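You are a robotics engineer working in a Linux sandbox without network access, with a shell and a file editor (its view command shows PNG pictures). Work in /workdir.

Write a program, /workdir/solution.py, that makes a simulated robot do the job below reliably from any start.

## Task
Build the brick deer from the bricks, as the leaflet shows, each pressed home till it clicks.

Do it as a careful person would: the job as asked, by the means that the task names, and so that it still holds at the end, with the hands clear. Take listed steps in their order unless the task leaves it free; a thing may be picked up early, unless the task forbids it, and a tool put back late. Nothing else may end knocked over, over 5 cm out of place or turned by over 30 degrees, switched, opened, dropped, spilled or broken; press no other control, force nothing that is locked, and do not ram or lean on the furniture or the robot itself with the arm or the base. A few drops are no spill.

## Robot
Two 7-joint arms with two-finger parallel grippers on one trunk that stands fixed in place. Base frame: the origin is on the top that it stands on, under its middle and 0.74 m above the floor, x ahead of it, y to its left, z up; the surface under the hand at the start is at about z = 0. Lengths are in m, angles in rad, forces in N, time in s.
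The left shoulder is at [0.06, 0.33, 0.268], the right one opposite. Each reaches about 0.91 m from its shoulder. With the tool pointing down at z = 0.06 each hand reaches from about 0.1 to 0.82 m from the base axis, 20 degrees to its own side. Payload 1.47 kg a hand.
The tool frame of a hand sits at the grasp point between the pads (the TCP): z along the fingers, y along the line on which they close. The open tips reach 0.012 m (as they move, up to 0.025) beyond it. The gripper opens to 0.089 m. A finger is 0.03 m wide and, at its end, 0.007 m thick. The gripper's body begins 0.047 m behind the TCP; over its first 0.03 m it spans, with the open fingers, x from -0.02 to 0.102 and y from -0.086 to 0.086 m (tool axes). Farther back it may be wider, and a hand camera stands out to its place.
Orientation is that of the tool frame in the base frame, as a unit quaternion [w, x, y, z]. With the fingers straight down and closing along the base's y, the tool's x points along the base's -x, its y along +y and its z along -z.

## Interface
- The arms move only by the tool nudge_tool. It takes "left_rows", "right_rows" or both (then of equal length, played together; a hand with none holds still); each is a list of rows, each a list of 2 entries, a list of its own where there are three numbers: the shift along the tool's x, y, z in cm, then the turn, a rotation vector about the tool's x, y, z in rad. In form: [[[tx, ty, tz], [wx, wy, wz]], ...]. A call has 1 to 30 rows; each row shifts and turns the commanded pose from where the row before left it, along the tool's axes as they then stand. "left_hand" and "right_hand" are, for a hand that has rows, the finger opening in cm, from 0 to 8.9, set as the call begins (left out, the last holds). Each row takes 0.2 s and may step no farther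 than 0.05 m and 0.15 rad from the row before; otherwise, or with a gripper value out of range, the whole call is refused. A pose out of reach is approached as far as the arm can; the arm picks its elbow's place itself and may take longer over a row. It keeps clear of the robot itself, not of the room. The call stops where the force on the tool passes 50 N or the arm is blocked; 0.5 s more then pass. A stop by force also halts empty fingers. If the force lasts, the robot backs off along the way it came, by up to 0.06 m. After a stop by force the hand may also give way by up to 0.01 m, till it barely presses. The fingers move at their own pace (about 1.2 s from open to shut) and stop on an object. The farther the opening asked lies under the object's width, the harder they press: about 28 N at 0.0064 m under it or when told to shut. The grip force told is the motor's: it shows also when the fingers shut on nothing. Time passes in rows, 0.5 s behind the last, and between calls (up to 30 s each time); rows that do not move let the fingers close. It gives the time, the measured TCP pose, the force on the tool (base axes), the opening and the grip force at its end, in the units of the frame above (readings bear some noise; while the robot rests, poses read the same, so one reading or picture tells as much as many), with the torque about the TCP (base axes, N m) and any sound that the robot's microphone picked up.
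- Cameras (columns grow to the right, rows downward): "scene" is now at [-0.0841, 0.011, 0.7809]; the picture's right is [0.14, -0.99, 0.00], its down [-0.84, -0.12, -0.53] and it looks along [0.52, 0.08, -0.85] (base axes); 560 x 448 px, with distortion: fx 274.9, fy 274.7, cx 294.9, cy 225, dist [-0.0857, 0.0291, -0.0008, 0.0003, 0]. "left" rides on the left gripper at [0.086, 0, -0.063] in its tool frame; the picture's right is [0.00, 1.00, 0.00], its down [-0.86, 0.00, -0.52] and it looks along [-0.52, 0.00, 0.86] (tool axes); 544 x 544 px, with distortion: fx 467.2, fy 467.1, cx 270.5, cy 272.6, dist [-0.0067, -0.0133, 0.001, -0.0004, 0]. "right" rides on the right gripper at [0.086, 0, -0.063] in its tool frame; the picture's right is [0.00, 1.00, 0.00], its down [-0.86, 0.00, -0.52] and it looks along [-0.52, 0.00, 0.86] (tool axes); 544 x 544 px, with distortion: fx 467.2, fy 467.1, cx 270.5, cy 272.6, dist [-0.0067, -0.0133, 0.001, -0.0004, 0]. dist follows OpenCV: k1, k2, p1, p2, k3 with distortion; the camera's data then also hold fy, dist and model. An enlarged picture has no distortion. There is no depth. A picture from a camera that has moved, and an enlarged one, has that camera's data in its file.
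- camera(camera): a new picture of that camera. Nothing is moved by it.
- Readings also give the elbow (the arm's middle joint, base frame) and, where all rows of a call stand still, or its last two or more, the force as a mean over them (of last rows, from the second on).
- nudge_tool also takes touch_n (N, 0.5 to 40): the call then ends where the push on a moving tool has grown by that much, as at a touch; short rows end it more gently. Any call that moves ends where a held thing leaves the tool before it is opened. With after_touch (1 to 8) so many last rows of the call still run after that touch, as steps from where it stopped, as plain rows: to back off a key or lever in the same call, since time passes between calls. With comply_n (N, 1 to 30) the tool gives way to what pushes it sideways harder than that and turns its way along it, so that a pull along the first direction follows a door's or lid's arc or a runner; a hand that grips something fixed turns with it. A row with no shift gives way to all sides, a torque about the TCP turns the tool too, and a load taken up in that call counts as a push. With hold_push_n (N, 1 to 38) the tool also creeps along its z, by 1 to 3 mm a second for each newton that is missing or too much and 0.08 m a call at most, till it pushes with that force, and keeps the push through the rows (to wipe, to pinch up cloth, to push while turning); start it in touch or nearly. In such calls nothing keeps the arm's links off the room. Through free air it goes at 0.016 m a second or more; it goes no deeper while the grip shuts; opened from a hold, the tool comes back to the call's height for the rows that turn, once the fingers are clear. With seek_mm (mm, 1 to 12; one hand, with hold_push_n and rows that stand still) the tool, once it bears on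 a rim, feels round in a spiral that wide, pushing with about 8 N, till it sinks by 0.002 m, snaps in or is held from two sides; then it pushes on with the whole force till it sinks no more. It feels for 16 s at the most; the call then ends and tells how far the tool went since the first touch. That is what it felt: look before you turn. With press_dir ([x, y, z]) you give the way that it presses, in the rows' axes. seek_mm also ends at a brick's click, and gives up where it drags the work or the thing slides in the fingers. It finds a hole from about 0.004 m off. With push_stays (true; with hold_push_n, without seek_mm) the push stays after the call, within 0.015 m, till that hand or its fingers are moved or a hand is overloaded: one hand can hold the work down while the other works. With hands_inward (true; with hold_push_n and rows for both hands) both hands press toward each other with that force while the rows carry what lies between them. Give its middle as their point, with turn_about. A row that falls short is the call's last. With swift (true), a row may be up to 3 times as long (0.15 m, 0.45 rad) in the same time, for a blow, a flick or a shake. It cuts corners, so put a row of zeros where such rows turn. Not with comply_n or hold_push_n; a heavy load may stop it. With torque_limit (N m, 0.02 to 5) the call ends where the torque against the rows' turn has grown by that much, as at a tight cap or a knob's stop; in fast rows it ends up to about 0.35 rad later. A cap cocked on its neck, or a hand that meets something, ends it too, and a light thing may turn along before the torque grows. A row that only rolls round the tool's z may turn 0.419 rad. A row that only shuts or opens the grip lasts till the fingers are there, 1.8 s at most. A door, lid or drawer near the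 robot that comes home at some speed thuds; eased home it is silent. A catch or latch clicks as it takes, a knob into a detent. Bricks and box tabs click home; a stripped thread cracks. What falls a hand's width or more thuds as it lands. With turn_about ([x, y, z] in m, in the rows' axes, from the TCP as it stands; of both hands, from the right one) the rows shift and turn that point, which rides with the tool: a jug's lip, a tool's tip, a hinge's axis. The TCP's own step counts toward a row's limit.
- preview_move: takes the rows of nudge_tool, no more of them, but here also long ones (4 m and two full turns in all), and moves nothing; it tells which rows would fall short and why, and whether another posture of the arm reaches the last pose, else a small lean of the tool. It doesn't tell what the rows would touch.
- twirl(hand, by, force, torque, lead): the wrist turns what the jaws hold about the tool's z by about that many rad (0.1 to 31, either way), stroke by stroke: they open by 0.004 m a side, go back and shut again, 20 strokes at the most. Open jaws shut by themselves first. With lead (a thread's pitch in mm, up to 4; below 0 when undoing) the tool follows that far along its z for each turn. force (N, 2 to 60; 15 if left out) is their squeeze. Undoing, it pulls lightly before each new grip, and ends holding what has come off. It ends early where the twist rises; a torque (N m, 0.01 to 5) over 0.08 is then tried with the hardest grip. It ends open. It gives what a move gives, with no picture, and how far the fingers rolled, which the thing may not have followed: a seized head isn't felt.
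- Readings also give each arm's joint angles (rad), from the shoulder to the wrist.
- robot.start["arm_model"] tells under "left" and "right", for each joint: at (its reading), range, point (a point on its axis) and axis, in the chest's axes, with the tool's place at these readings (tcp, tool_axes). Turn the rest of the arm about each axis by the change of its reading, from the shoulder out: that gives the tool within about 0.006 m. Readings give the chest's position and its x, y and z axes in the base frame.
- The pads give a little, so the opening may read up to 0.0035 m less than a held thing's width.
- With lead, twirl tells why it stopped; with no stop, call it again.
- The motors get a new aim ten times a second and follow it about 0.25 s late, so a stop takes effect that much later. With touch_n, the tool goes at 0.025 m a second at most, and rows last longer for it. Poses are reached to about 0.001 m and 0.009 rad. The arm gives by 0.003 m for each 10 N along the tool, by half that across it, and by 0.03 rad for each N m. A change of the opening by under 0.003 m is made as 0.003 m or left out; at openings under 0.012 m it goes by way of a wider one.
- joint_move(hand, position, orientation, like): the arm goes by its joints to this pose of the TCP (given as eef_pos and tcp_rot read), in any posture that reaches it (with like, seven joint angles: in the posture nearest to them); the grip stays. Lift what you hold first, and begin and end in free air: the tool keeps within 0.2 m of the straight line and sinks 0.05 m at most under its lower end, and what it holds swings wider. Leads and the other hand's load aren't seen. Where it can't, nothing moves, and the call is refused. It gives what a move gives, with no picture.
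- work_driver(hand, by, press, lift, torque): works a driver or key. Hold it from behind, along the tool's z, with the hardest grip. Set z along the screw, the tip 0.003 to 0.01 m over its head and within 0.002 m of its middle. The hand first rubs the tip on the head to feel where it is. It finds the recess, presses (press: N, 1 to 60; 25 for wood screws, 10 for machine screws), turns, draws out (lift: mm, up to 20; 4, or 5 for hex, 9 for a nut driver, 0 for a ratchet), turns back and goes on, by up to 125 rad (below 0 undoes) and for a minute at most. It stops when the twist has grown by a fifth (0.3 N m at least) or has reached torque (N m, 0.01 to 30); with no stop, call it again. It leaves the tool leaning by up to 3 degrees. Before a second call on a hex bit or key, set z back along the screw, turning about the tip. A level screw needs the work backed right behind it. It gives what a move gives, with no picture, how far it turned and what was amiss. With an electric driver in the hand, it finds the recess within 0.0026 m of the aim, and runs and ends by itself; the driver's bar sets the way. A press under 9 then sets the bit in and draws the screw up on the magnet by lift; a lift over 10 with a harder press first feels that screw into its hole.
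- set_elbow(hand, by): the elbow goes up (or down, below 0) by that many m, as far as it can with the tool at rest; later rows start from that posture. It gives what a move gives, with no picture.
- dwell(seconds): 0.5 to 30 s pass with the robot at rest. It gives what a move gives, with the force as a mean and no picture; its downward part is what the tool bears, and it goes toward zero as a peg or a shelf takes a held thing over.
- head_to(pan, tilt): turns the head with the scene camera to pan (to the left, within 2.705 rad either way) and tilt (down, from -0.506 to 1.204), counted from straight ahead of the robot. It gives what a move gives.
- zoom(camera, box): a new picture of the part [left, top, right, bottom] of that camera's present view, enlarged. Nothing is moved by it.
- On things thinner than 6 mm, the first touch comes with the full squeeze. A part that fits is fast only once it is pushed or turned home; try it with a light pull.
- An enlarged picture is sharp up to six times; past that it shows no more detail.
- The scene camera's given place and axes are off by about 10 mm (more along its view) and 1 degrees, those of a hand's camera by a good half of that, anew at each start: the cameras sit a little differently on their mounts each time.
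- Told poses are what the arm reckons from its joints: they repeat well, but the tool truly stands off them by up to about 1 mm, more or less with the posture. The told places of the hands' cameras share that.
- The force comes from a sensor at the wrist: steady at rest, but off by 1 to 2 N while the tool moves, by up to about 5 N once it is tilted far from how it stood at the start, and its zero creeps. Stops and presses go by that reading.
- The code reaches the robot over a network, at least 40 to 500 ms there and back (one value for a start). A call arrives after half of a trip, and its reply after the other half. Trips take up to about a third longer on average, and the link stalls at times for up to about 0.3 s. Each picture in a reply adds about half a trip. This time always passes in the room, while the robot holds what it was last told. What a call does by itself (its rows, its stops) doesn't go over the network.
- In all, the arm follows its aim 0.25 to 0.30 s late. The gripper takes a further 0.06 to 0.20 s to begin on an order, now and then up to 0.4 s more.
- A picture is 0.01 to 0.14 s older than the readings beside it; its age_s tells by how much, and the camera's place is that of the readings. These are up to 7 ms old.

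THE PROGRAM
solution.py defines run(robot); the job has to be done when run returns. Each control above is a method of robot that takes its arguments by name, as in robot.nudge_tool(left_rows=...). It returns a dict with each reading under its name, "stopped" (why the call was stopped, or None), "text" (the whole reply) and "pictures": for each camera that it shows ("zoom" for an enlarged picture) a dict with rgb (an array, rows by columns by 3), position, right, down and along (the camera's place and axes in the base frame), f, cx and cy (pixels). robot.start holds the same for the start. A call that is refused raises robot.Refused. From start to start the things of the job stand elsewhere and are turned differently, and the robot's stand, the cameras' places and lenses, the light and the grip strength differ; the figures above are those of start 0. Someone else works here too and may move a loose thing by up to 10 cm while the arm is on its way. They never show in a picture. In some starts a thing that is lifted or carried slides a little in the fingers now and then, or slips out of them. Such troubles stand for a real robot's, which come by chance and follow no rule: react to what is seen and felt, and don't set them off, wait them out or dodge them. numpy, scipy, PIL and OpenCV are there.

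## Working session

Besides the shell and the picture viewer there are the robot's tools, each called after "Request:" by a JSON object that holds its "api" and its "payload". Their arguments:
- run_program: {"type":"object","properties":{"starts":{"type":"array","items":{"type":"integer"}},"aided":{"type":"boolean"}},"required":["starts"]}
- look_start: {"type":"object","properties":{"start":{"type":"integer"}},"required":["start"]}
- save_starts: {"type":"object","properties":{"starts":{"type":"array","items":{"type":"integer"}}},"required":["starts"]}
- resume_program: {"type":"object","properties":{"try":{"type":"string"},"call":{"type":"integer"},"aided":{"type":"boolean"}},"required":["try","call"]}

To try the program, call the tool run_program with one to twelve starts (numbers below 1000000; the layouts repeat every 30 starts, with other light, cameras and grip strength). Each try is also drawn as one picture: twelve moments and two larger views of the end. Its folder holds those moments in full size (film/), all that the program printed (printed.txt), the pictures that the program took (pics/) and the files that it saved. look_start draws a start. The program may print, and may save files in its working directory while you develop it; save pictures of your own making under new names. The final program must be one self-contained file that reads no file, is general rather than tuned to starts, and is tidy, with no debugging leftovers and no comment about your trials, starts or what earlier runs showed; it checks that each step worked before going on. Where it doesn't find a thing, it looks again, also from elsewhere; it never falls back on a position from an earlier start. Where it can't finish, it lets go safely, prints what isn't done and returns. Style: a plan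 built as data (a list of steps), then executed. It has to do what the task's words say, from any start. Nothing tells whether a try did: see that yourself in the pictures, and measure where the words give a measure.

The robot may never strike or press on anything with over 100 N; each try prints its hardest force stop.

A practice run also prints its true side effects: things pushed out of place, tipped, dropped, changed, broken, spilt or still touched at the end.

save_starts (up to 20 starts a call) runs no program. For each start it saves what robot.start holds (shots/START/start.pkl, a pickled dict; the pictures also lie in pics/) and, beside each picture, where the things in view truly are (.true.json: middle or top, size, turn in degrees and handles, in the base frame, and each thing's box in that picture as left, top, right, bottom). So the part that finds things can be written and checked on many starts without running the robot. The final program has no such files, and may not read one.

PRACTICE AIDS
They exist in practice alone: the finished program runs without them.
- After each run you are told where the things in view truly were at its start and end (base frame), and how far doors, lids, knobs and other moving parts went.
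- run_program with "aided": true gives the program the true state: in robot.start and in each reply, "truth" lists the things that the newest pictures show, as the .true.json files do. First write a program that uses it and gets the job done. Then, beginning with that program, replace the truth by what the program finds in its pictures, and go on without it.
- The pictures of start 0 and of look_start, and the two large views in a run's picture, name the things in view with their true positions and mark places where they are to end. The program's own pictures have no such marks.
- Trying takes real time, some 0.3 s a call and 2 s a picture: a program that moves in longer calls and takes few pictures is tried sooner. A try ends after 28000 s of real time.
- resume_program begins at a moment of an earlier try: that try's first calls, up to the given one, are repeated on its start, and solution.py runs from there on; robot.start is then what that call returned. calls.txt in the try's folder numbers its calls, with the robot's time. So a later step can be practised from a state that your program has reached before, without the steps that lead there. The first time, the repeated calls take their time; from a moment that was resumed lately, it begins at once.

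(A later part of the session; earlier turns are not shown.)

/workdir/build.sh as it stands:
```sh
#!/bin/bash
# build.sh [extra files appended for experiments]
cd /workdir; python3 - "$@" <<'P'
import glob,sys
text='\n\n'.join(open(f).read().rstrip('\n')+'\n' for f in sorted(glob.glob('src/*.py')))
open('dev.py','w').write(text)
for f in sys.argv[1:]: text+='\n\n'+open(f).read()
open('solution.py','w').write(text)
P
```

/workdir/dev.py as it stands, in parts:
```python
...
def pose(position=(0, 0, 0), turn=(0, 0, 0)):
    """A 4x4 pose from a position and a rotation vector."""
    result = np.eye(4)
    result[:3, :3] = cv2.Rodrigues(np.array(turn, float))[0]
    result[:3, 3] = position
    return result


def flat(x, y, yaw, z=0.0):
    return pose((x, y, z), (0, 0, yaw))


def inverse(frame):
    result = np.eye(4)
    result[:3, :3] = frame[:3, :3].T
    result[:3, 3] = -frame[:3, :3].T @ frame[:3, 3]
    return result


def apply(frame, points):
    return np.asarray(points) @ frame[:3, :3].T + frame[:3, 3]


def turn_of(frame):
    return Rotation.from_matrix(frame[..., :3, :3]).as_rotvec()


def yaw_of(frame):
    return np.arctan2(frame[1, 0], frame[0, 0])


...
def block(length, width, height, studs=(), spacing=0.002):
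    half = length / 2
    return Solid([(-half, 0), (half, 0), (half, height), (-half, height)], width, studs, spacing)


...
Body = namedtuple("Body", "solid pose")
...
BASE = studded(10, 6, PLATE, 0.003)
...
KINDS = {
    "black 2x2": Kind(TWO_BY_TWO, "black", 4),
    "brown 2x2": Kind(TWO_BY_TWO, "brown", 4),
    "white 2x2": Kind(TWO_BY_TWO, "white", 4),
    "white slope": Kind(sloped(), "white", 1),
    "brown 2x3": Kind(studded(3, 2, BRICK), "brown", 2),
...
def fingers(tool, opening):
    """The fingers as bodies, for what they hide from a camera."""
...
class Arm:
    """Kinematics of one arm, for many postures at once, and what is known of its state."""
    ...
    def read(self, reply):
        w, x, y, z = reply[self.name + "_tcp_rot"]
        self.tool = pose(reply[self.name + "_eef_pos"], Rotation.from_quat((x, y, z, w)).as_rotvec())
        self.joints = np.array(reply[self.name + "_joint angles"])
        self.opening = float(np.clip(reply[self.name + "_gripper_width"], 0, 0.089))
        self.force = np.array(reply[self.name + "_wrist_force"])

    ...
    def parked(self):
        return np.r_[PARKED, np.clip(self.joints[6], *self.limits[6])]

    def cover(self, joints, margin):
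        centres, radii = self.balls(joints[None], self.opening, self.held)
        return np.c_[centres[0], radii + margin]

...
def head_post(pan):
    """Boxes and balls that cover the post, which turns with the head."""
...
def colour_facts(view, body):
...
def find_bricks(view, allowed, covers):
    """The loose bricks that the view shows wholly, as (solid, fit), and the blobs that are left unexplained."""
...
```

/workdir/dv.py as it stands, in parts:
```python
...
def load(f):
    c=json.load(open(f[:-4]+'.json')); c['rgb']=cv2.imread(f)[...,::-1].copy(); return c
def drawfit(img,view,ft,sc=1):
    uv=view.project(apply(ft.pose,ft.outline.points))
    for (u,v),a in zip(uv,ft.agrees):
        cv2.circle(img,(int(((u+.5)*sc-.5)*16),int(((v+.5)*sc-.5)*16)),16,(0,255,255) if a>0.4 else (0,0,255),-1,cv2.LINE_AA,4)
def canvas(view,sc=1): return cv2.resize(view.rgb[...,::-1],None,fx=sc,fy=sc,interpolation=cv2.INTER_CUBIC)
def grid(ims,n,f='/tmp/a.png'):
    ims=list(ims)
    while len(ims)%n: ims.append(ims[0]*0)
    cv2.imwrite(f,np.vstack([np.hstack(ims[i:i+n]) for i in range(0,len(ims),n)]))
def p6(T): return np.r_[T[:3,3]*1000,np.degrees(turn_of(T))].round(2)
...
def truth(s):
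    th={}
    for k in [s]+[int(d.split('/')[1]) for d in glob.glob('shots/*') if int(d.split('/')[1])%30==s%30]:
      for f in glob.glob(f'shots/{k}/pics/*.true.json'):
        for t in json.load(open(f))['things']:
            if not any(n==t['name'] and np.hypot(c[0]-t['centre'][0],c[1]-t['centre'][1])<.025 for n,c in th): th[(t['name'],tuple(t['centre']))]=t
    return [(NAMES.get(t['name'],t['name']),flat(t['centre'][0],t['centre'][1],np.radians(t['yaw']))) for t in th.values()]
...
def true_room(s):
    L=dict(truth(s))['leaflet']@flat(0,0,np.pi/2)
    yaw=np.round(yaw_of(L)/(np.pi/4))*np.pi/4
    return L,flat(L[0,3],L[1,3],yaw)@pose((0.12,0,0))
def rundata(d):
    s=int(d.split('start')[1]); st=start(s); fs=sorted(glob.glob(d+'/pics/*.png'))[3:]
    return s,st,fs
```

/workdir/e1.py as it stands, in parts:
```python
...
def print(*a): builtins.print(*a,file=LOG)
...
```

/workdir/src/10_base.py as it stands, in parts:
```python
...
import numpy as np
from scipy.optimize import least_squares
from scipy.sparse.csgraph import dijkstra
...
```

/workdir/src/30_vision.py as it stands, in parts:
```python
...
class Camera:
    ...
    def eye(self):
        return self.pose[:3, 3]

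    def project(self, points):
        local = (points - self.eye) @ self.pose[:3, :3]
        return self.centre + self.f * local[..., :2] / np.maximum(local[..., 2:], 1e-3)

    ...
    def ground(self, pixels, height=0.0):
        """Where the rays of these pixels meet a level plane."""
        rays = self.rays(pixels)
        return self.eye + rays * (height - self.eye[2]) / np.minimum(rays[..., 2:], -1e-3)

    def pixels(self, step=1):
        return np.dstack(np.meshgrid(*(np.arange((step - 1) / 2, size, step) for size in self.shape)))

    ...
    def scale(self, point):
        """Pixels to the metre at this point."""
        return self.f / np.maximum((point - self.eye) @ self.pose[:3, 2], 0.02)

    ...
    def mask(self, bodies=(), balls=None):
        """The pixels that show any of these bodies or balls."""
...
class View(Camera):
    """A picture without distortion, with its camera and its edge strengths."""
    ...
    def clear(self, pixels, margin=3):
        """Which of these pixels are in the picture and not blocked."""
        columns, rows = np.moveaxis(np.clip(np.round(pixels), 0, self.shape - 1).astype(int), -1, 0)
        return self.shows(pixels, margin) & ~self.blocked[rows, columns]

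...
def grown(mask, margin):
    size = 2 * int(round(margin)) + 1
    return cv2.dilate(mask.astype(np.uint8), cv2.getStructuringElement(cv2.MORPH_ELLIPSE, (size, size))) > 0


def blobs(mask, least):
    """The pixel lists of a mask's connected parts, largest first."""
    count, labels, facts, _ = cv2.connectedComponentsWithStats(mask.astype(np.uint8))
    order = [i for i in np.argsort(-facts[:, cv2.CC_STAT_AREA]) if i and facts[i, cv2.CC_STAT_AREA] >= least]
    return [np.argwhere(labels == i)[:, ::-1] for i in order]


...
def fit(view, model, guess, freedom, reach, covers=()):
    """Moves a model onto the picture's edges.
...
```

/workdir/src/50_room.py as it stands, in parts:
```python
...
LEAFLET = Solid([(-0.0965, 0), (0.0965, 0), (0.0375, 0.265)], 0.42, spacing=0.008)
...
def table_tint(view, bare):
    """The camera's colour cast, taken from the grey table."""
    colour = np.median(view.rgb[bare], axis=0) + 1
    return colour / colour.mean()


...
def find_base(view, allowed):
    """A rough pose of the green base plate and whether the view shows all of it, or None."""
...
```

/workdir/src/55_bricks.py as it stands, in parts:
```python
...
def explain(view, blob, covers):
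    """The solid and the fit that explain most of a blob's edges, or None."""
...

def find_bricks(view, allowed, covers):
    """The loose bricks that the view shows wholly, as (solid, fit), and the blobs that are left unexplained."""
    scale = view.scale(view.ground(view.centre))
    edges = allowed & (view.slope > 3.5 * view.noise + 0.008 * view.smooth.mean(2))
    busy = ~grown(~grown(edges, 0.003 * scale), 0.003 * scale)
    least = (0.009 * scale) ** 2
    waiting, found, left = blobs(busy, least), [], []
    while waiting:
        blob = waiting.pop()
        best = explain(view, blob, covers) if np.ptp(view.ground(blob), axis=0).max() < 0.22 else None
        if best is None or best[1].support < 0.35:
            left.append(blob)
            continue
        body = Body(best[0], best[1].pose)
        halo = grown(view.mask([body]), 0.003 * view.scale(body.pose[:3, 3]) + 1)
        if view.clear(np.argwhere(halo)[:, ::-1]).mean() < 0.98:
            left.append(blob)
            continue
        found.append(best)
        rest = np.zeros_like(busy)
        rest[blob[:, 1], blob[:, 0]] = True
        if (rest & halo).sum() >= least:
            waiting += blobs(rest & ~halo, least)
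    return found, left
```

```bash
cd /workdir && cat >> src/50_room.py <<'E'


def mount_correction(sightings, frame):
    """How a hand's camera sits off its told place, from the told poses and the base as seen from each of them."""

    def errors(values):
        correction, base = pose(values[:3], values[3:6]), frame @ flat(*values[6:])
        result = [values[:3] / 0.008, values[3:6] / 0.015]
        for told, seen in sightings:
            off = inverse(base) @ told @ correction @ seen
            result += [off[:3, 3] / 0.0007, turn_of(off) / 0.003]
        return np.concatenate(result)

    values = least_squares(errors, np.zeros(9), x_scale=0.01).x
    return pose(values[:3], values[3:6]), frame @ flat(*values[6:])
E
./build.sh; cat > t5.py <<'E'
from dv import *
import pickle
rows=[]; ims=[]; tt=0; n=0
def prep(pic,a,st,s,C,tint):
    v=View(pic,C,tint); L,W=true_room(s); tool=v.told@inverse(a.mount)
    bx,bl=head_post(st['head pan, tilt'][0])
    balls=[bl[:-1]]+[Arm(n,st).cover(a.parked(),.015)[:5] for n in ('left','right')]
    post=[Body(block(2*b.half[0]+.02,2*b.half[1]+.02,2*b.half[2]+.01,spacing=.02),b.pose@pose((0,0,-b.half[2]))) for b in bx]
    v.blocked=grown(v.mask(fingers(tool,.089)+[Body(LEAFLET,L)]+post,np.vstack(balls)),5)
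    loc=apply(inverse(W),v.ground(v.pixels()))
    return v,(loc[...,0]<-.03)&(loc[...,0]>-.82)&(np.abs(loc[...,1])<.58)&~v.blocked
for d in sorted(glob.glob('runs/01[67]_*')):
    s,st,fs=rundata(d); tr=truth(s); base=dict(tr)['base']
    for name in ('left','right'):
        a=Arm(name,st); pics=[(f,load(f)) for f in fs if name in f]
        v,al=prep(pics[0][1],a,st,s,np.eye(4),1.); tint=table_tint(v,al); sg=[]
        for f,pic in pics[:2]:
            v,al=prep(pic,a,st,s,np.eye(4),tint); b=find_base(v,al)
            if b is None or not b[1]: print('base?',f,b); continue
            g=b[0] if abs(np.linalg.norm(turn_of(inverse(base)@b[0])))<1.5 else b[0]@flat(0,0,np.pi)
            ft=fit(v,[Body(BASE,np.eye(4))],g,(.005,.005,.008,.02,.02,.03),.004); sg.append((v.told,inverse(v.pose)@ft.pose))
            if ft.support<.45: print('support',f,ft.support)
        C,B=mount_correction(sg,base) if sg else (np.eye(4),base)
        for f,pic in pics:
            t0=time.time(); v,al=prep(pic,a,st,s,C,tint)
            bb=Body(BASE,fit(v,[Body(BASE,np.eye(4))],B,(.004,.004,.0005,.002,.002,.03),.004).pose)
            al&=~grown(v.mask([bb]),.003*v.scale(B[:3,3])+2)
            found,left=find_bricks(v,al,[bb]); tt+=time.time()-t0; n+=1
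            im=canvas(v); im[~al]=im[~al]//2; bad=False; got=set()
            for solid,ft in found:
                drawfit(im,v,ft)
                i,(k,p)=min([(i,t) for i,t in enumerate(tr) if t[0] in KINDS],key=lambda t:np.linalg.norm(t[1][1][:3,3]-ft.pose[:3,3]))
                e=inverse(p)@ft.pose; q=360/KINDS[k].symmetry; ey=(np.degrees(yaw_of(e))+q/2)%q-q/2; got.add(i)
                ok=KINDS[k].solid is solid and np.linalg.norm(e[:3,3])<.009 and abs(ey)<5
                if not ok: bad=True; print('WRONG',f,k,solid.size,p6(e),round(ft.support,2))
                else: rows.append((k,f,ft.support,v.scale(p[:3,3]),np.linalg.norm(e[:3,3]),ey,colour_facts(v,Body(solid,ft.pose))))
            for b in left: im[b[:,1],b[:,0],0]=255
            for i,(k,p) in enumerate(tr):
                if k in KINDS and i not in got:
                    halo=grown(v.mask([Body(KINDS[k].solid,p)]),.008*v.scale(p[:3,3]))
                    if halo.any() and v.clear(np.argwhere(halo)[:,::-1]).all(): bad=True; print('MISSED',f,k,round(v.scale(p[:3,3]))); cv2.circle(im,tuple(np.int32(v.project(p[:3,3]))),40,(0,0,255),2)
            if bad: ims.append(im)
print(len(rows),'time',tt/n); pickle.dump(rows,open('/tmp/rows.pkl','wb'))
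for k in KINDS:
    r=[x for x in rows if x[0]==k]; print(k,len(r),np.percentile([x[2] for x in r],[0,10,50]).round(2),np.percentile([x[4] for x in r],[50,100]).round(4),np.abs([x[5] for x in r]).max().round(1))
if ims: grid(ims[:9],3)
E
python3 t5.py
```

```text
WRONG runs/016_start58/pics/014_left.png brown 2x2 [0.0635 0.0315 0.0064] [114.94  93.9   -0.02  -0.     0.    -9.48] 0.6
WRONG runs/016_start58/pics/014_left.png brown 2x2 [0.0635 0.0155 0.0064] [127.56  99.83   0.01  -0.     0.    -9.52] 0.61
WRONG runs/016_start58/pics/014_left.png brown 2x2 [0.0315 0.0315 0.0192] [-1.74  3.73  0.02 -0.   -0.   91.48] 0.58
WRONG runs/016_start58/pics/014_left.png brown 2x6 [0.0955 0.0315 0.0192] [  19.8    -1.11    0.      0.      0.   -178.27] 0.42
WRONG runs/016_start58/pics/018_left.png brown 2x2 [0.0635 0.0315 0.0064] [-50.94 166.7   -0.    -0.     0.   -20.22] 0.43
WRONG runs/016_start58/pics/018_left.png brown 2x2 [0.0315 0.0155 0.0192] [139.61  19.56  -0.01   0.    -0.    80.42] 0.46
WRONG runs/016_start58/pics/018_left.png brown 2x2 [0.0315 0.0155 0.0192] [-10.85  -3.88   0.     0.    -0.    92.34] 0.42
WRONG runs/016_start58/pics/018_left.png beige 1x4 plate [0.0315 0.0155 0.0192] [ -13.55    7.     -0.01    0.     -0.   -178.19] 0.42
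WRONG runs/016_start58/pics/018_left.png black 2x2 [0.0315 0.0155 0.0192] [-2.97  6.49 -0.   -0.    0.    0.99] 0.48
WRONG runs/016_start58/pics/018_left.png beige 1x4 plate [0.0635 0.0155 0.0064] [-8.38 -5.83 -0.    0.    0.    1.1 ] 0.46
WRONG runs/016_start58/pics/018_left.png brown 2x2 [0.0315 0.0155 0.0192] [-8.03 -0.07 -0.01  0.    0.   91.57] 0.63
WRONG runs/016_start58/pics/046_right.png brown 2x4 plate [0.0635 0.0155 0.0064] [  2.11  -5.59   0.05   0.     0.   179.68] 0.58
WRONG runs/016_start58/pics/046_right.png brown 2x4 plate [0.0635 0.0155 0.0064] [  2.07  10.54  -0.12  -0.     0.01 179.84] 0.47
WRONG runs/017_start1/pics/010_left.png black 2x2 [0.0315 0.0155 0.0192] [ 0.05  7.36  0.   -0.01 -0.    0.65] 0.68
WRONG runs/017_start1/pics/012_left.png black 2x2 [0.0315 0.0155 0.0192] [ -7.67  -0.57  -0.    -0.    -0.   -89.62] 0.56
WRONG runs/017_start1/pics/015_left.png brown 2x6 [0.0315 0.0155 0.0192] [-33.85   5.74   0.    -0.    -0.   177.5 ] 0.38
WRONG runs/017_start1/pics/015_left.png brown 2x6 [0.0315 0.0155 0.0192] [  13.15   -8.09   -0.01   -0.      0.   -179.05] 0.41
WRONG runs/017_start1/pics/018_left.png black 2x2 [0.0315 0.0155 0.0192] [-0.15 -9.2   0.   -0.    0.    1.51] 0.65
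WRONG runs/017_start1/pics/018_left.png brown 2x6 [0.0315 0.0315 0.0192] [ -33.47   -0.44   -0.02    0.      0.   -179.69] 0.64
WRONG runs/017_start1/pics/042_right.png black 2x2 [0.0315 0.0315 0.0192] [-4.67  2.29  0.02  0.   -0.    1.11] 0.46
WRONG runs/017_start1/pics/042_right.png brown 2x6 [0.0635 0.0315 0.0064] [  12.27    3.08    0.01   -0.     -0.   -179.56] 0.45
WRONG runs/017_start1/pics/056_right.png white 2x2 [0.0315 0.0315 0.0192] [-2.14 -3.95 -0.01  0.02 -0.01 90.68] 0.58
WRONG runs/017_start11/pics/007_left.png brown 2x2 [0.0315 0.0155 0.0192] [ -9.78   3.28  -0.05   0.01  -0.01 -88.81] 0.74
WRONG runs/017_start11/pics/009_left.png brown 2x2 [0.0635 0.0315 0.0064] [-160.12   13.      0.04   -0.      0.   -126.3 ] 0.73
WRONG runs/017_start11/pics/012_left.png brown 2x2 [0.0315 0.0155 0.0192] [ -9.68  -0.47  -0.     0.     0.   -89.46] 0.69
WRONG runs/017_start11/pics/012_left.png beige 1x4 plate [0.0315 0.0315 0.0192] [ -0.21  -7.56  -0.01  -0.01  -0.01 -89.17] 0.4
WRONG runs/017_start11/pics/012_left.png beige 1x4 plate [0.0315 0.0155 0.0192] [-15.78   0.58  -0.01  -0.01   0.    -0.02] 0.71
WRONG runs/017_start11/pics/012_left.png beige 1x4 plate [0.0315 0.0155 0.0192] [ 1.79  4.35 -0.   -0.    0.    2.04] 0.35
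WRONG runs/017_start11/pics/012_left.png black 2x2 [0.0315 0.0155 0.0192] [  -3.69   -6.89   -0.01    0.      0.   -178.97] 0.63
WRONG runs/017_start11/pics/014_left.png white 2x2 [0.0315 0.0315 0.0192] [ 0.63 13.56  0.01  0.    0.   90.32] 0.41
WRONG runs/017_start11/pics/014_left.png brown 2x2 [0.0315 0.0315 0.0192] [-1.07  0.66  0.02 -0.   -0.   90.52] 0.72
WRONG runs/017_start11/pics/014_left.png brown 2x4 plate [0.0635 0.0155 0.0064] [   4.5     9.25    0.02   -0.     -0.   -178.37] 0.41
WRONG runs/017_start11/pics/014_left.png black 2x2 [0.0315 0.0155 0.0192] [-5.33  1.5  -0.01  0.   -0.   91.48] 0.68
WRONG runs/017_start11/pics/014_left.png brown 2x6 [0.0315 0.0155 0.0192] [-47.99  -1.15   0.     0.     0.   121.91] 0.35
WRONG runs/017_start11/pics/014_left.png brown 2x6 [0.0315 0.0155 0.0192] [  6.44   1.41   0.    -0.     0.   -89.26] 0.58
WRONG runs/017_start11/pics/014_left.png brown 2x6 [0.0635 0.0155 0.0064] [   0.51    9.17    0.02    0.      0.   -179.04] 0.62
WRONG runs/017_start11/pics/020_left.png brown 2x2 [0.0315 0.0315 0.0192] [   2.26    0.22   -0.29   -0.05    0.   -178.79] 0.65
WRONG runs/017_start11/pics/023_left.png beige 1x2 [0.0315 0.0315 0.0192] [-0.98  6.3   0.04  0.   -0.01 91.18] 0.87
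WRONG runs/017_start11/pics/036_right.png beige 1x4 plate [0.0315 0.0155 0.0192] [-1.95 -5.98 -0.   -0.    0.   -0.05] 0.38
WRONG runs/017_start11/pics/038_right.png beige 1x4 plate [0.0315 0.0155 0.0192] [18.49 -3.59 -0.02 -0.    0.01 -0.35] 0.58
WRONG runs/017_start22/pics/009_left.png black 2x2 [0.0315 0.0155 0.0192] [  37.67 -107.58   -0.02    0.      0.    163.16] 0.44
WRONG runs/017_start22/pics/011_left.png black 2x2 [0.0315 0.0155 0.0192] [  22.81 -102.91   -0.02    0.      0.    163.07] 0.42
WRONG runs/017_start22/pics/014_left.png beige 1x2 [0.0315 0.0155 0.0192] [ -6.4  -12.57   0.    -0.     0.    -0.57] 0.75
WRONG runs/017_start22/pics/014_left.png beige 1x4 plate [0.0635 0.0155 0.0064] [ 19.88  -9.32   0.01  -0.     0.   179.2 ] 0.61
WRONG runs/017_start22/pics/014_left.png black 2x2 [0.0315 0.0315 0.0192] [  1.82 -14.09  -0.02  -0.    -0.01  90.1 ] 0.7
WRONG runs/017_start22/pics/014_left.png brown 2x4 plate [0.0635 0.0315 0.0064] [-83.61 -68.76   0.03   0.     0.   -65.13] 0.49
WRONG runs/017_start22/pics/014_left.png brown 2x4 plate [0.0955 0.0315 0.0192] [-143.24  -82.53   -0.      0.      0.     25.39] 0.37
WRONG runs/017_start22/pics/014_left.png brown 2x4 plate [0.0635 0.0315 0.0064] [-10.44   9.84   0.04   0.     0.    -0.2 ] 0.56
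MISSED runs/017_start22/pics/014_left.png brown 2x6 860
WRONG runs/017_start22/pics/016_left.png beige 1x2 [0.0315 0.0155 0.0192] [ -1.43 -11.78   0.01  -0.    -0.    -0.91] 0.8
WRONG runs/017_start22/pics/016_left.png black 2x2 [0.0315 0.0315 0.0192] [  7.07 -11.89   0.02  -0.     0.    89.8 ] 0.63
WRONG runs/017_start22/pics/016_left.png black 2x2 [0.0315 0.0315 0.0192] [  7.06 -11.88   0.02  -0.     0.    89.93] 0.63
WRONG runs/017_start22/pics/016_left.png brown 2x2 [0.0315 0.0315 0.0192] [  2.22 -13.93   0.    -0.    -0.     0.49] 0.67
WRONG runs/017_start22/pics/016_left.png beige 1x4 plate [0.0635 0.0155 0.0064] [-13.12  -5.73   0.01  -0.     0.     0.32] 0.65
WRONG runs/017_start22/pics/016_left.png beige 1x4 plate [0.0635 0.0155 0.0064] [-13.13  -5.72   0.02  -0.     0.     0.33] 0.65
WRONG runs/017_start22/pics/016_left.png brown 2x4 plate [0.0635 0.0315 0.0064] [-11.65   5.71   0.06   0.     0.01  -0.76] 0.59
WRONG runs/017_start22/pics/016_left.png brown 2x4 plate [0.0315 0.0155 0.0192] [ 17.23   0.82   0.     0.     0.   -90.3 ] 0.45
WRONG runs/017_start22/pics/033_right.png black 2x2 [0.0635 0.0315 0.0064] [  47.24 -117.16    0.02   -0.      0.    162.35] 0.73
WRONG runs/017_start22/pics/035_right.png black 2x2 [0.0635 0.0155 0.0064] [ 19.07 -99.62  -0.01  -0.     0.   162.27] 0.67
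WRONG runs/017_start22/pics/035_right.png brown 2x2 [0.0315 0.0155 0.0192] [  6.86   2.09  -0.     0.    -0.01 -90.12] 0.61
WRONG runs/017_start22/pics/037_right.png brown 2x2 [0.0315 0.0155 0.0192] [ 160.66   37.55   -0.01   -0.      0.   -168.81] 0.45
WRONG runs/017_start22/pics/037_right.png beige 1x4 plate [0.0635 0.0155 0.0064] [ -61.12  173.27   -0.      0.     -0.   -137.73] 0.61
WRONG runs/017_start22/pics/037_right.png beige 1x4 plate [0.0635 0.0155 0.0064] [   0.55    4.26    0.01   -0.      0.   -174.78] 0.52
WRONG runs/017_start22/pics/037_right.png brown 2x2 [0.0315 0.0155 0.0192] [ 8.65 -0.8   0.01  0.    0.   91.1 ] 0.58
WRONG runs/017_start22/pics/040_right.png brown 2x2 [0.0635 0.0155 0.0064] [186.4   10.38  -0.    -0.    -0.   -78.65] 0.77
WRONG runs/017_start22/pics/040_right.png beige 1x4 plate [0.0315 0.0155 0.0192] [-0.8  -8.92  0.   -0.    0.   89.74] 0.37
WRONG runs/017_start22/pics/040_right.png beige 1x4 plate [0.0315 0.0155 0.0192] [ -3.29  -0.67  -0.01   0.     0.01 179.46] 0.57
WRONG runs/017_start22/pics/040_right.png brown 2x6 [0.0955 0.0315 0.0192] [ 14.52   1.24   0.03   0.     0.01 179.43] 0.57
WRONG runs/017_start25/pics/012_left.png beige 1x4 plate [0.0635 0.0155 0.0064] [ 81.27 -12.49   0.    -0.    -0.    49.86] 0.42
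WRONG runs/017_start25/pics/015_left.png white 2x2 [0.0315 0.0155 0.0192] [ 10.06  -5.63  -0.    -0.    -0.   -89.69] 0.51
WRONG runs/017_start25/pics/017_left.png beige 1x4 plate [0.0635 0.0315 0.0064] [ 40.66 -90.81  -0.01   0.    -0.   -40.94] 0.5
WRONG runs/017_start25/pics/017_left.png black 2x2 [0.0635 0.0155 0.0064] [-70.13 -67.59   0.     0.     0.   102.26] 0.52
WRONG runs/017_start25/pics/017_left.png beige 1x4 plate [0.0635 0.0315 0.0064] [ 48.8  -56.78   0.     0.     0.    49.55] 0.44
WRONG runs/017_start25/pics/017_left.png beige 1x4 plate [0.0635 0.0315 0.0064] [ 48.8  -56.77   0.     0.     0.    49.59] 0.44
WRONG runs/017_start25/pics/033_right.png brown 2x4 plate [0.0635 0.0315 0.0064] [-65.41 -40.16  -0.01   0.     0.   157.57] 0.68
WRONG runs/017_start25/pics/033_right.png beige 1x4 plate [0.0635 0.0315 0.0064] [ 61.02 -52.18  -0.    -0.    -0.    49.66] 0.69
WRONG runs/017_start25/pics/033_right.png white slope [0.0315 0.0155 0.0192] [ -7.45  -9.02  -0.01   0.    -0.   175.79] 0.39
WRONG runs/017_start25/pics/033_right.png white slope [0.0315 0.0155 0.0192] [ -7.45  -9.    -0.01   0.    -0.   175.85] 0.39
WRONG runs/017_start25/pics/033_right.png beige 1x4 plate [0.0315 0.0155 0.0192] [24.21  2.79 -0.04 -0.    0.   -0.17] 0.6
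WRONG runs/017_start25/pics/035_right.png brown 2x4 plate [0.0635 0.0315 0.0064] [-65.22 -40.     0.01   0.     0.   157.57] 0.68
WRONG runs/017_start25/pics/035_right.png beige 1x4 plate [0.0635 0.0315 0.0064] [ 61.07 -52.38  -0.01  -0.    -0.    49.66] 0.69
WRONG runs/017_start25/pics/035_right.png white slope [0.0315 0.0155 0.0192] [ -7.19  -8.19  -0.01   0.    -0.01 179.58] 0.41
WRONG runs/017_start25/pics/035_right.png white slope [0.0315 0.0155 0.0192] [ -7.2   -8.2   -0.01   0.    -0.01 179.57] 0.41
WRONG runs/017_start25/pics/037_right.png beige 1x2 [0.0315 0.0155 0.0192] [ -0.57 -10.19   0.01  -0.     0.    -0.65] 0.65
WRONG runs/017_start25/pics/037_right.png white slope [0.0315 0.0315 0.0192] [-3.2   9.27  0.02  0.   -0.   -0.19] 0.73
WRONG runs/017_start25/pics/037_right.png beige 1x4 plate [0.0635 0.0155 0.0064] [22.75 -4.12 -0.   -0.    0.   -0.88] 0.45
WRONG runs/017_start25/pics/037_right.png beige 1x4 plate [0.0955 0.0315 0.0192] [ 62.05 -54.47  -0.    -0.    -0.    49.43] 0.47
WRONG runs/017_start25/pics/037_right.png beige 1x4 plate [0.0955 0.0315 0.0192] [ 62.09 -54.45  -0.    -0.    -0.    49.39] 0.47
WRONG runs/017_start25/pics/040_right.png beige 1x2 [0.0315 0.0155 0.0192] [  -8.33    8.17    0.01   -0.      0.   -170.13] 0.36
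WRONG runs/017_start25/pics/040_right.png beige 1x2 [0.0315 0.0315 0.0192] [ -7.04 -12.47   0.01  -0.    -0.   -90.58] 0.59
WRONG runs/017_start25/pics/040_right.png beige 1x2 [0.0315 0.0155 0.0192] [-17.16  -4.48   0.     0.     0.    -0.09] 0.36
WRONG runs/017_start25/pics/040_right.png beige 1x2 [0.0315 0.0155 0.0192] [-7.93 11.34 -0.    0.   -0.   -1.08] 0.39
WRONG runs/017_start25/pics/040_right.png black 2x2 [0.0315 0.0315 0.0192] [ 4.72  6.64 -0.01 -0.01 -0.   -2.83] 0.54
WRONG runs/017_start25/pics/040_right.png brown 2x4 plate [0.0955 0.0315 0.0192] [ -8.14 -52.34  -0.02   0.     0.01 156.76] 0.48
WRONG runs/017_start25/pics/040_right.png white slope [0.0315 0.0155 0.0192] [  52.9   -51.48   -0.      0.     -0.   -171.93] 0.39
WRONG runs/017_start25/pics/040_right.png black 2x2 [0.0635 0.0155 0.0064] [-63.48 -87.01   0.    -0.    -0.   101.72] 0.53
WRONG runs/017_start25/pics/040_right.png beige 1x4 plate [0.0315 0.0155 0.0192] [ 49.8  -97.11   0.     0.     0.    48.47] 0.47
WRONG runs/017_start25/pics/045_right.png brown 2x2 [0.0315 0.0315 0.0192] [  1.91  -8.21   0.08   0.01  -0.01 -89.99] 0.69
WRONG runs/017_start25/pics/047_right.png brown 2x4 plate [0.0635 0.0315 0.0064] [-36.76 -47.46   0.13  -0.01   0.   157.75] 0.78
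WRONG runs/017_start25/pics/047_right.png brown 2x4 plate [0.0635 0.0315 0.0064] [-36.76 -47.46   0.13  -0.01   0.   157.75] 0.78
WRONG runs/017_start29/pics/007_left.png beige 1x4 plate [0.0315 0.0155 0.0192] [ -82.49 -108.08   -0.02    0.      0.   -165.71] 0.47
WRONG runs/017_start29/pics/007_left.png beige 1x4 plate [0.0315 0.0155 0.0192] [ -3.2   -4.59  -0.06  -0.    -0.   179.44] 0.48
WRONG runs/017_start29/pics/013_left.png brown 2x2 [0.0315 0.0155 0.0192] [-8.04 -3.25 -0.   -0.    0.   89.98] 0.61
WRONG runs/017_start29/pics/013_left.png black 2x2 [0.0315 0.0155 0.0192] [-2.59  3.9   0.01 -0.    0.   -1.23] 0.61
WRONG runs/017_start29/pics/013_left.png brown 2x4 plate [0.0315 0.0155 0.0192] [ 0.47 14.87  0.01 -0.   -0.    0.27] 0.52
WRONG runs/017_start29/pics/013_left.png brown 2x6 [0.0475 0.0315 0.0192] [ -24.78   -3.01   -0.     -0.     -0.01 -179.72] 0.7
WRONG runs/017_start29/pics/016_left.png beige 1x4 plate [0.0315 0.0155 0.0192] [-83.5  -12.68  -0.     0.    -0.   103.91] 0.5
WRONG runs/017_start29/pics/016_left.png brown 2x2 [0.0315 0.0155 0.0192] [-10.39   2.51   0.    -0.     0.    90.43] 0.61
WRONG runs/017_start29/pics/016_left.png brown 2x6 [0.0315 0.0155 0.0192] [  13.95    4.33    0.01   -0.     -0.   -179.81] 0.4
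WRONG runs/017_start29/pics/016_left.png brown 2x6 [0.0475 0.0315 0.0192] [  22.41   -3.69    0.03    0.     -0.   -179.52] 0.62
WRONG runs/017_start29/pics/024_left.png black 2x2 [0.0315 0.0155 0.0192] [  -2.17    8.15   -0.04    0.     -0.   -179.77] 0.65
WRONG runs/017_start29/pics/027_left.png brown 2x6 [0.0315 0.0155 0.0192] [  -1.28   -7.39   -0.03    0.      0.02 -179.23] 0.45
WRONG runs/017_start29/pics/038_right.png white slope [0.0315 0.0315 0.0192] [ -0.07  -0.23  -0.    -0.    -0.   -88.81] 0.37
WRONG runs/017_start29/pics/038_right.png black 2x2 [0.0315 0.0155 0.0192] [ -0.18  -7.53   0.01  -0.    -0.   178.37] 0.61
WRONG runs/017_start29/pics/038_right.png brown 2x4 plate [0.0315 0.0315 0.0192] [ 16.06  -0.84  -0.01   0.     0.   -90.21] 0.56
WRONG runs/017_start29/pics/038_right.png brown 2x2 [0.0315 0.0315 0.0192] [-0.32  1.08  0.02  0.   -0.   -0.36] 0.66
WRONG runs/017_start29/pics/038_right.png brown 2x4 plate [0.0315 0.0315 0.0192] [-14.81  -0.86  -0.01   0.    -0.   -90.08] 0.55
WRONG runs/017_start29/pics/038_right.png brown 2x6 [0.0475 0.0315 0.0192] [  24.96    1.      0.01   -0.      0.   -179.68] 0.64
WRONG runs/017_start29/pics/040_right.png brown 2x4 plate [0.0315 0.0155 0.0192] [-124.66  -47.13    0.      0.     -0.     47.22] 0.46
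WRONG runs/017_start29/pics/040_right.png brown 2x4 plate [0.0475 0.0315 0.0192] [ 8.56  0.73 -0.03  0.    0.01 -0.47] 0.64
WRONG runs/017_start39/pics/009_left.png black 2x2 [0.0635 0.0315 0.0064] [146.74 -55.5   -0.03  -0.    -0.01 130.14] 0.93
WRONG runs/017_start39/pics/012_left.png black 2x2 [0.0635 0.0315 0.0064] [146.91 -55.66  -0.04  -0.    -0.   130.13] 0.96
WRONG runs/017_start39/pics/015_left.png brown 2x2 [0.0315 0.0315 0.0192] [ 6.2  -6.84  0.02 -0.01  0.   89.28] 0.7
WRONG runs/017_start39/pics/015_left.png brown 2x2 [0.0315 0.0315 0.0192] [ 6.15 -6.85  0.01 -0.01  0.   88.91] 0.7
WRONG runs/017_start39/pics/015_left.png white 2x2 [0.0315 0.0155 0.0192] [ 13.29  -4.62  -0.    -0.    -0.   107.94] 0.51
WRONG runs/017_start39/pics/018_left.png brown 2x3 [0.0475 0.0315 0.0192] [   2.06    3.57    0.01    0.     -0.   -171.98] 0.4
WRONG runs/017_start39/pics/018_left.png brown 2x3 [0.0315 0.0315 0.0192] [   9.45    5.84    0.02   -0.      0.01 -179.4 ] 0.65
WRONG runs/017_start39/pics/018_left.png white 2x2 [0.0315 0.0155 0.0192] [   5.78   -7.44    0.      0.     -0.   -166.83] 0.4
WRONG runs/017_start39/pics/033_right.png beige 1x2 [0.0635 0.0315 0.0064] [163.52 -13.75   0.03  -0.     0.   -23.71] 0.73
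WRONG runs/017_start39/pics/035_right.png beige 1x2 [0.0635 0.0155 0.0064] [181.4  -12.85   0.     0.     0.   -23.72] 0.68
WRONG runs/017_start39/pics/038_right.png black 2x2 [0.0315 0.0155 0.0192] [ 177.54  -63.68   -0.01   -0.      0.01 -140.61] 0.54
WRONG runs/017_start39/pics/038_right.png black 2x2 [0.0315 0.0155 0.0192] [124.67 -37.32  -0.01  -0.    -0.   130.28] 0.45
WRONG runs/017_start39/pics/038_right.png brown 2x2 [0.0315 0.0315 0.0192] [ 1.81 -1.48  0.01 -0.    0.    0.63] 0.6
WRONG runs/017_start39/pics/038_right.png black 2x2 [0.0315 0.0155 0.0192] [ 9.64 -1.12  0.01  0.    0.   90.56] 0.61
WRONG runs/017_start39/pics/040_right.png black 2x2 [0.0315 0.0155 0.0192] [-2.86 13.83  0.01  0.   -0.   -1.77] 0.44
WRONG runs/017_start39/pics/040_right.png beige 1x4 plate [0.0315 0.0155 0.0192] [14.44  1.93 -0.01  0.    0.   -0.35] 0.64
WRONG runs/017_start51/pics/009_left.png beige 1x4 plate [0.0315 0.0155 0.0192] [ -15.19   -6.88   -0.03    0.     -0.   -179.98] 0.49
WRONG runs/017_start51/pics/011_left.png beige 1x4 plate [0.0315 0.0155 0.0192] [ -15.17   -6.93   -0.02    0.     -0.01 -179.96] 0.48
MISSED runs/017_start51/pics/015_left.png brown 2x2 918
WRONG runs/017_start51/pics/017_left.png black 2x2 [0.0315 0.0155 0.0192] [12.6  -1.86  0.    0.    0.   90.  ] 0.56
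WRONG runs/017_start51/pics/017_left.png brown 2x2 [0.0315 0.0155 0.0192] [   5.75    9.91    0.      0.      0.   -179.95] 0.52
WRONG runs/017_start51/pics/017_left.png brown 2x2 [0.0315 0.0155 0.0192] [-13.42   3.14   0.     0.     0.   -89.76] 0.48
WRONG runs/017_start51/pics/031_right.png beige 1x4 plate [0.0635 0.0155 0.0064] [-45.16  95.42   0.01  -0.     0.     4.89] 0.61
WRONG runs/017_start51/pics/039_right.png brown 2x6 [0.0475 0.0315 0.0192] [24.01 -2.59  0.01 -0.   -0.    0.  ] 0.61
WRONG runs/017_start8/pics/007_left.png beige 1x4 plate [0.0635 0.0155 0.0064] [-10.12  -3.4   -0.    -0.     0.    -0.39] 0.73
WRONG runs/017_start8/pics/009_left.png beige 1x4 plate [0.0635 0.0155 0.0064] [-10.11  -3.46   0.01  -0.     0.    -0.37] 0.71
WRONG runs/017_start8/pics/009_left.png white 2x2 [0.0315 0.0155 0.0192] [ 19.43  -1.81   0.01  -0.     0.01 -90.7 ] 0.59
WRONG runs/017_start8/pics/012_left.png white 2x2 [0.0315 0.0155 0.0192] [  59.63  -25.53   -0.01    0.     -0.   -140.6 ] 0.5
WRONG runs/017_start8/pics/012_left.png brown 2x2 [0.0315 0.0315 0.0192] [ 42.09 138.37  -0.02  -0.    -0.    -1.8 ] 0.58
WRONG runs/017_start8/pics/012_left.png brown 2x2 [0.0315 0.0315 0.0192] [  0.75 -12.08  -0.02   0.    -0.    -0.09] 0.67
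WRONG runs/017_start8/pics/012_left.png brown 2x2 [0.0315 0.0155 0.0192] [  0.65 -21.22   0.02   0.     0.     7.85] 0.4
WRONG runs/017_start8/pics/012_left.png brown 2x2 [0.0315 0.0315 0.0192] [-11.54   1.6   -0.02   0.    -0.   -90.15] 0.67
WRONG runs/017_start8/pics/012_left.png brown 2x3 [0.0475 0.0315 0.0192] [  10.3    -2.87   -0.03    0.01    0.   -179.75] 0.67
WRONG runs/017_start8/pics/012_left.png brown 2x3 [0.0315 0.0315 0.0192] [  18.14   -2.77   -0.      0.      0.   -179.65] 0.58
WRONG runs/017_start8/pics/012_left.png white 2x2 [0.0315 0.0315 0.0192] [  1.91   9.06  -0.04   0.    -0.01 179.35] 0.73
WRONG runs/017_start8/pics/012_left.png white 2x2 [0.0315 0.0155 0.0192] [   1.83    0.37   -0.     -0.      0.   -175.25] 0.43
WRONG runs/017_start8/pics/014_left.png brown 2x2 [0.0315 0.0315 0.0192] [ 41.69 138.92  -0.03   0.     0.    -1.26] 0.58
WRONG runs/017_start8/pics/014_left.png brown 2x3 [0.0475 0.0315 0.0192] [   8.76   -3.09   -0.03   -0.01    0.   -178.7 ] 0.66
WRONG runs/017_start8/pics/014_left.png brown 2x3 [0.0315 0.0155 0.0192] [  16.9   -11.1    -0.      0.      0.   -178.94] 0.63
WRONG runs/017_start8/pics/014_left.png brown 2x2 [0.0315 0.0315 0.0192] [  0.46 -11.2   -0.03   0.    -0.     0.87] 0.74
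WRONG runs/017_start8/pics/014_left.png brown 2x2 [0.0315 0.0315 0.0192] [-10.71   1.7   -0.03   0.    -0.   -89.44] 0.72
WRONG runs/017_start8/pics/016_left.png black 2x2 [0.0315 0.0315 0.0192] [ -11.12   -4.89   -0.29   -0.     -0.01 -179.96] 0.6
WRONG runs/017_start8/pics/016_left.png beige 1x4 plate [0.0635 0.0155 0.0064] [12.15  3.13 -0.14 -0.   -0.01 -0.28] 0.55
WRONG runs/017_start8/pics/020_left.png brown 2x3 [0.0475 0.0315 0.0192] [  -5.52   10.37   -0.23   -0.01    0.01 -179.34] 0.46
WRONG runs/017_start8/pics/022_left.png white slope [0.0315 0.0315 0.0192] [  3.78 -10.98   0.01   0.    -0.02  -0.27] 0.56
WRONG runs/017_start8/pics/027_right.png black 2x2 [0.0635 0.0315 0.0064] [ -69.81   69.29   -0.     -0.      0.   -111.83] 0.7
WRONG runs/017_start8/pics/030_right.png black 2x2 [0.0315 0.0315 0.0192] [-1.66 -0.03 -0.04 -0.01  0.   -0.6 ] 0.58
WRONG runs/017_start8/pics/032_right.png beige 1x2 [0.0315 0.0155 0.0192] [ 7.49 -7.63  0.01 -0.   -0.   -0.01] 0.73
WRONG runs/017_start8/pics/032_right.png black 2x2 [0.0315 0.0315 0.0192] [-12.95  -2.27   0.     0.    -0.   179.91] 0.5
WRONG runs/017_start8/pics/032_right.png beige 1x4 plate [0.0635 0.0155 0.0064] [14.86  2.48  0.01  0.   -0.    0.37] 0.62
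WRONG runs/017_start8/pics/032_right.png beige 1x4 plate [0.0635 0.0155 0.0064] [ -2.1   11.73   0.01  -0.    -0.01 179.72] 0.69
WRONG runs/017_start8/pics/032_right.png brown 2x2 [0.0315 0.0315 0.0192] [-1.03 13.31  0.03  0.   -0.   89.9 ] 0.59
WRONG runs/017_start8/pics/032_right.png brown 2x2 [0.0315 0.0155 0.0192] [  -1.05    4.9     0.01    0.      0.   -179.6 ] 0.53
WRONG runs/017_start8/pics/032_right.png brown 2x4 plate [0.0635 0.0315 0.0064] [  3.11 -13.28  -0.01   0.    -0.    -0.15] 0.55
WRONG runs/017_start8/pics/032_right.png brown 2x4 plate [0.0635 0.0315 0.0064] [  3.1  -13.29  -0.02   0.    -0.    -0.12] 0.55
WRONG runs/017_start8/pics/034_right.png white 2x2 [0.0635 0.0155 0.0064] [  63.53  -16.17   -0.      0.      0.   -140.38] 0.56
WRONG runs/017_start8/pics/034_right.png brown 2x6 [0.0635 0.0315 0.0064] [  38.64 -123.16    0.     -0.     -0.    175.56] 0.42
WRONG runs/017_start8/pics/034_right.png brown 2x6 [0.0955 0.0315 0.0192] [  1.74   8.97   0.05  -0.01  -0.01 179.75] 0.5
WRONG runs/017_start8/pics/041_right.png brown 2x2 [0.0315 0.0155 0.0192] [  -1.21   -5.65    0.04    0.01   -0.01 -178.98] 0.45
333 time 0.4165271296537012
black 2x2 42 [0.52 0.6  0.67] [0.0023 0.0088] 1.7
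brown 2x2 59 [0.48 0.56 0.7 ] [0.0034 0.0084] 2.2
white 2x2 17 [0.49 0.57 0.69] [0.0039 0.0082] 1.0
white slope 20 [0.55 0.59 0.71] [0.0048 0.0082] 0.7
brown 2x3 18 [0.39 0.46 0.65] [0.0054 0.0081] 0.9
brown 2x6 22 [0.49 0.51 0.69] [0.0018 0.0047] 1.6
brown 2x4 plate 41 [0.46 0.49 0.7 ] [0.0024 0.0083] 1.5
beige 1x2 55 [0.45 0.61 0.71] [0.003  0.0089] 2.8
beige 1x4 plate 59 [0.54 0.6  0.74] [0.0026 0.0081] 1.7
```

```bash
cd /workdir && python3 - <<'E'
p='src/55_bricks.py'; s=open(p).read()
s=s[:s.index('def find_bricks')]+'''def find_bricks(view, allowed, covers):
    """The loose bricks that the view shows wholly, as (solid, fit), and the blobs that are left unexplained."""
    scale = view.scale(view.ground(view.centre))
    edges = allowed & (view.slope > 3.5 * view.noise + 0.008 * view.smooth.mean(2))
    busy = binary_fill_holes(~grown(~grown(edges, 0.004 * scale), 0.004 * scale)) & allowed
    least = (0.009 * scale) ** 2
    waiting, found, left = blobs(busy, least), [], []
    while waiting:
        blob = waiting.pop()
        best = explain(view, blob, covers) if np.ptp(view.ground(blob), axis=0).max() < 0.22 else None
        if best is None or best[1].support < 0.42:
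            left.append(blob)
            continue
        body = Body(best[0], best[1].pose)
        halo = grown(view.mask([body]), 0.003 * view.scale(body.pose[:3, 3]) + 1)
        whole = np.zeros_like(busy)
        whole[blob[:, 1], blob[:, 0]] = True
        rest = blobs(whole & ~halo, least)
        cut = not view.clear(np.argwhere(grown(whole, 0.002 * scale))[:, ::-1]).all()
        if (cut and rest) or view.clear(np.argwhere(halo)[:, ::-1]).mean() < 0.98 or (whole & halo).sum() < 0.5 * halo.sum():
            left.append(blob)
        else:
            found.append(best)
            waiting += rest
    return found, left
'''
open(p,'w').write(s)
p='src/10_base.py'; s=open(p).read()
s=s.replace("from scipy.optimize","from scipy.ndimage import binary_fill_holes\nfrom scipy.optimize")
open(p,'w').write(s)
s=open('t5.py').read()
s=s.replace("bb=Body(BASE,fit(v,[Body(BASE,np.eye(4))],B,(.004,.004,.0005,.002,.002,.03),.004).pose)","bb=Body(BASE,max([fit(v,[Body(BASE,np.eye(4))],pose((x,y,0))@B,(.004,.004,.0005,.002,.002,.03),.004) for x in (-.008,0,.008) for y in (-.008,0,.008)],key=lambda f:f.support).pose); t0=time.time()")
s=s.replace("<.009 and","<.017 and").replace("if not ok: bad=True; print('WRONG',f,k,solid.size,p6(e),round(ft.support,2))","if not ok: bad=True; nw+=1; (nw<25) and print('WRONG',f[9:],k,solid.size,p6(e)[[0,1,5]],round(ft.support,2))").replace("tt=0;","tt=0; nw=0;").replace("print(len(rows),","print(nw,len(rows),")
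open('t5.py','w').write(s)
E
./build.sh; python3 t5.py
```

```text
MISSED runs/016_start58/pics/049_right.png beige 1x2 1969
MISSED runs/017_start1/pics/044_right.png brown 2x3 1050
WRONG start1/pics/056_right.png white 2x2 [0.0315 0.0315 0.0192] [-2.11 -3.96 90.68] 0.58
WRONG start11/pics/023_left.png beige 1x2 [0.0315 0.0315 0.0192] [-0.98  6.3  91.18] 0.87
WRONG start22/pics/014_left.png beige 1x4 plate [0.0635 0.0155 0.0064] [ 19.77  -9.34 179.14] 0.61
MISSED runs/017_start22/pics/014_left.png brown 2x6 860
MISSED runs/017_start25/pics/010_left.png brown 2x4 plate 1750
WRONG start25/pics/040_right.png beige 1x2 [0.0315 0.0315 0.0192] [ -7.04 -12.47 -90.57] 0.59
MISSED runs/017_start25/pics/040_right.png brown 2x4 plate 1027
MISSED runs/017_start29/pics/010_left.png brown 2x4 plate 1601
WRONG start29/pics/038_right.png brown 2x2 [0.0315 0.0315 0.0192] [-0.32  1.08 -0.36] 0.66
MISSED runs/017_start29/pics/038_right.png beige 1x2 928
MISSED runs/017_start39/pics/018_left.png brown 2x2 977
MISSED runs/017_start39/pics/051_right.png beige 1x4 plate 2199
MISSED runs/017_start51/pics/015_left.png brown 2x2 918
MISSED runs/017_start51/pics/017_left.png brown 2x2 1012
WRONG start8/pics/012_left.png brown 2x2 [0.0315 0.0315 0.0192] [ 42.09 138.37  -1.8 ] 0.58
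WRONG start8/pics/014_left.png brown 2x2 [0.0315 0.0315 0.0192] [ 41.69 138.92  -1.26] 0.58
MISSED runs/017_start8/pics/016_left.png black 2x2 2579
MISSED runs/017_start8/pics/027_right.png white 2x2 1527
WRONG start8/pics/030_right.png black 2x2 [0.0315 0.0315 0.0192] [-1.66 -0.03 -0.6 ] 0.58
MISSED runs/017_start8/pics/030_right.png white 2x2 1568
MISSED runs/017_start8/pics/032_right.png black 2x2 932
MISSED runs/017_start8/pics/032_right.png beige 1x4 plate 928
MISSED runs/017_start8/pics/043_right.png beige 1x4 plate 2114
8 302 time 0.361611703284701
black 2x2 37 [0.51 0.59 0.67] [0.0024 0.0142] 1.7
brown 2x2 58 [0.48 0.57 0.7 ] [0.0036 0.0141] 2.2
white 2x2 15 [0.62 0.62 0.72] [0.0039 0.0093] 0.9
white slope 19 [0.55 0.58 0.68] [0.0046 0.0116] 0.7
brown 2x3 17 [0.43 0.47 0.66] [0.0056 0.0117] 1.3
brown 2x6 22 [0.49 0.5  0.68] [0.002  0.0169] 1.6
brown 2x4 plate 34 [0.46 0.5  0.68] [0.0026 0.0144] 1.5
beige 1x2 47 [0.51 0.61 0.73] [0.0034 0.0141] 2.0
beige 1x4 plate 53 [0.53 0.58 0.73] [0.0027 0.0143] 1.6
```

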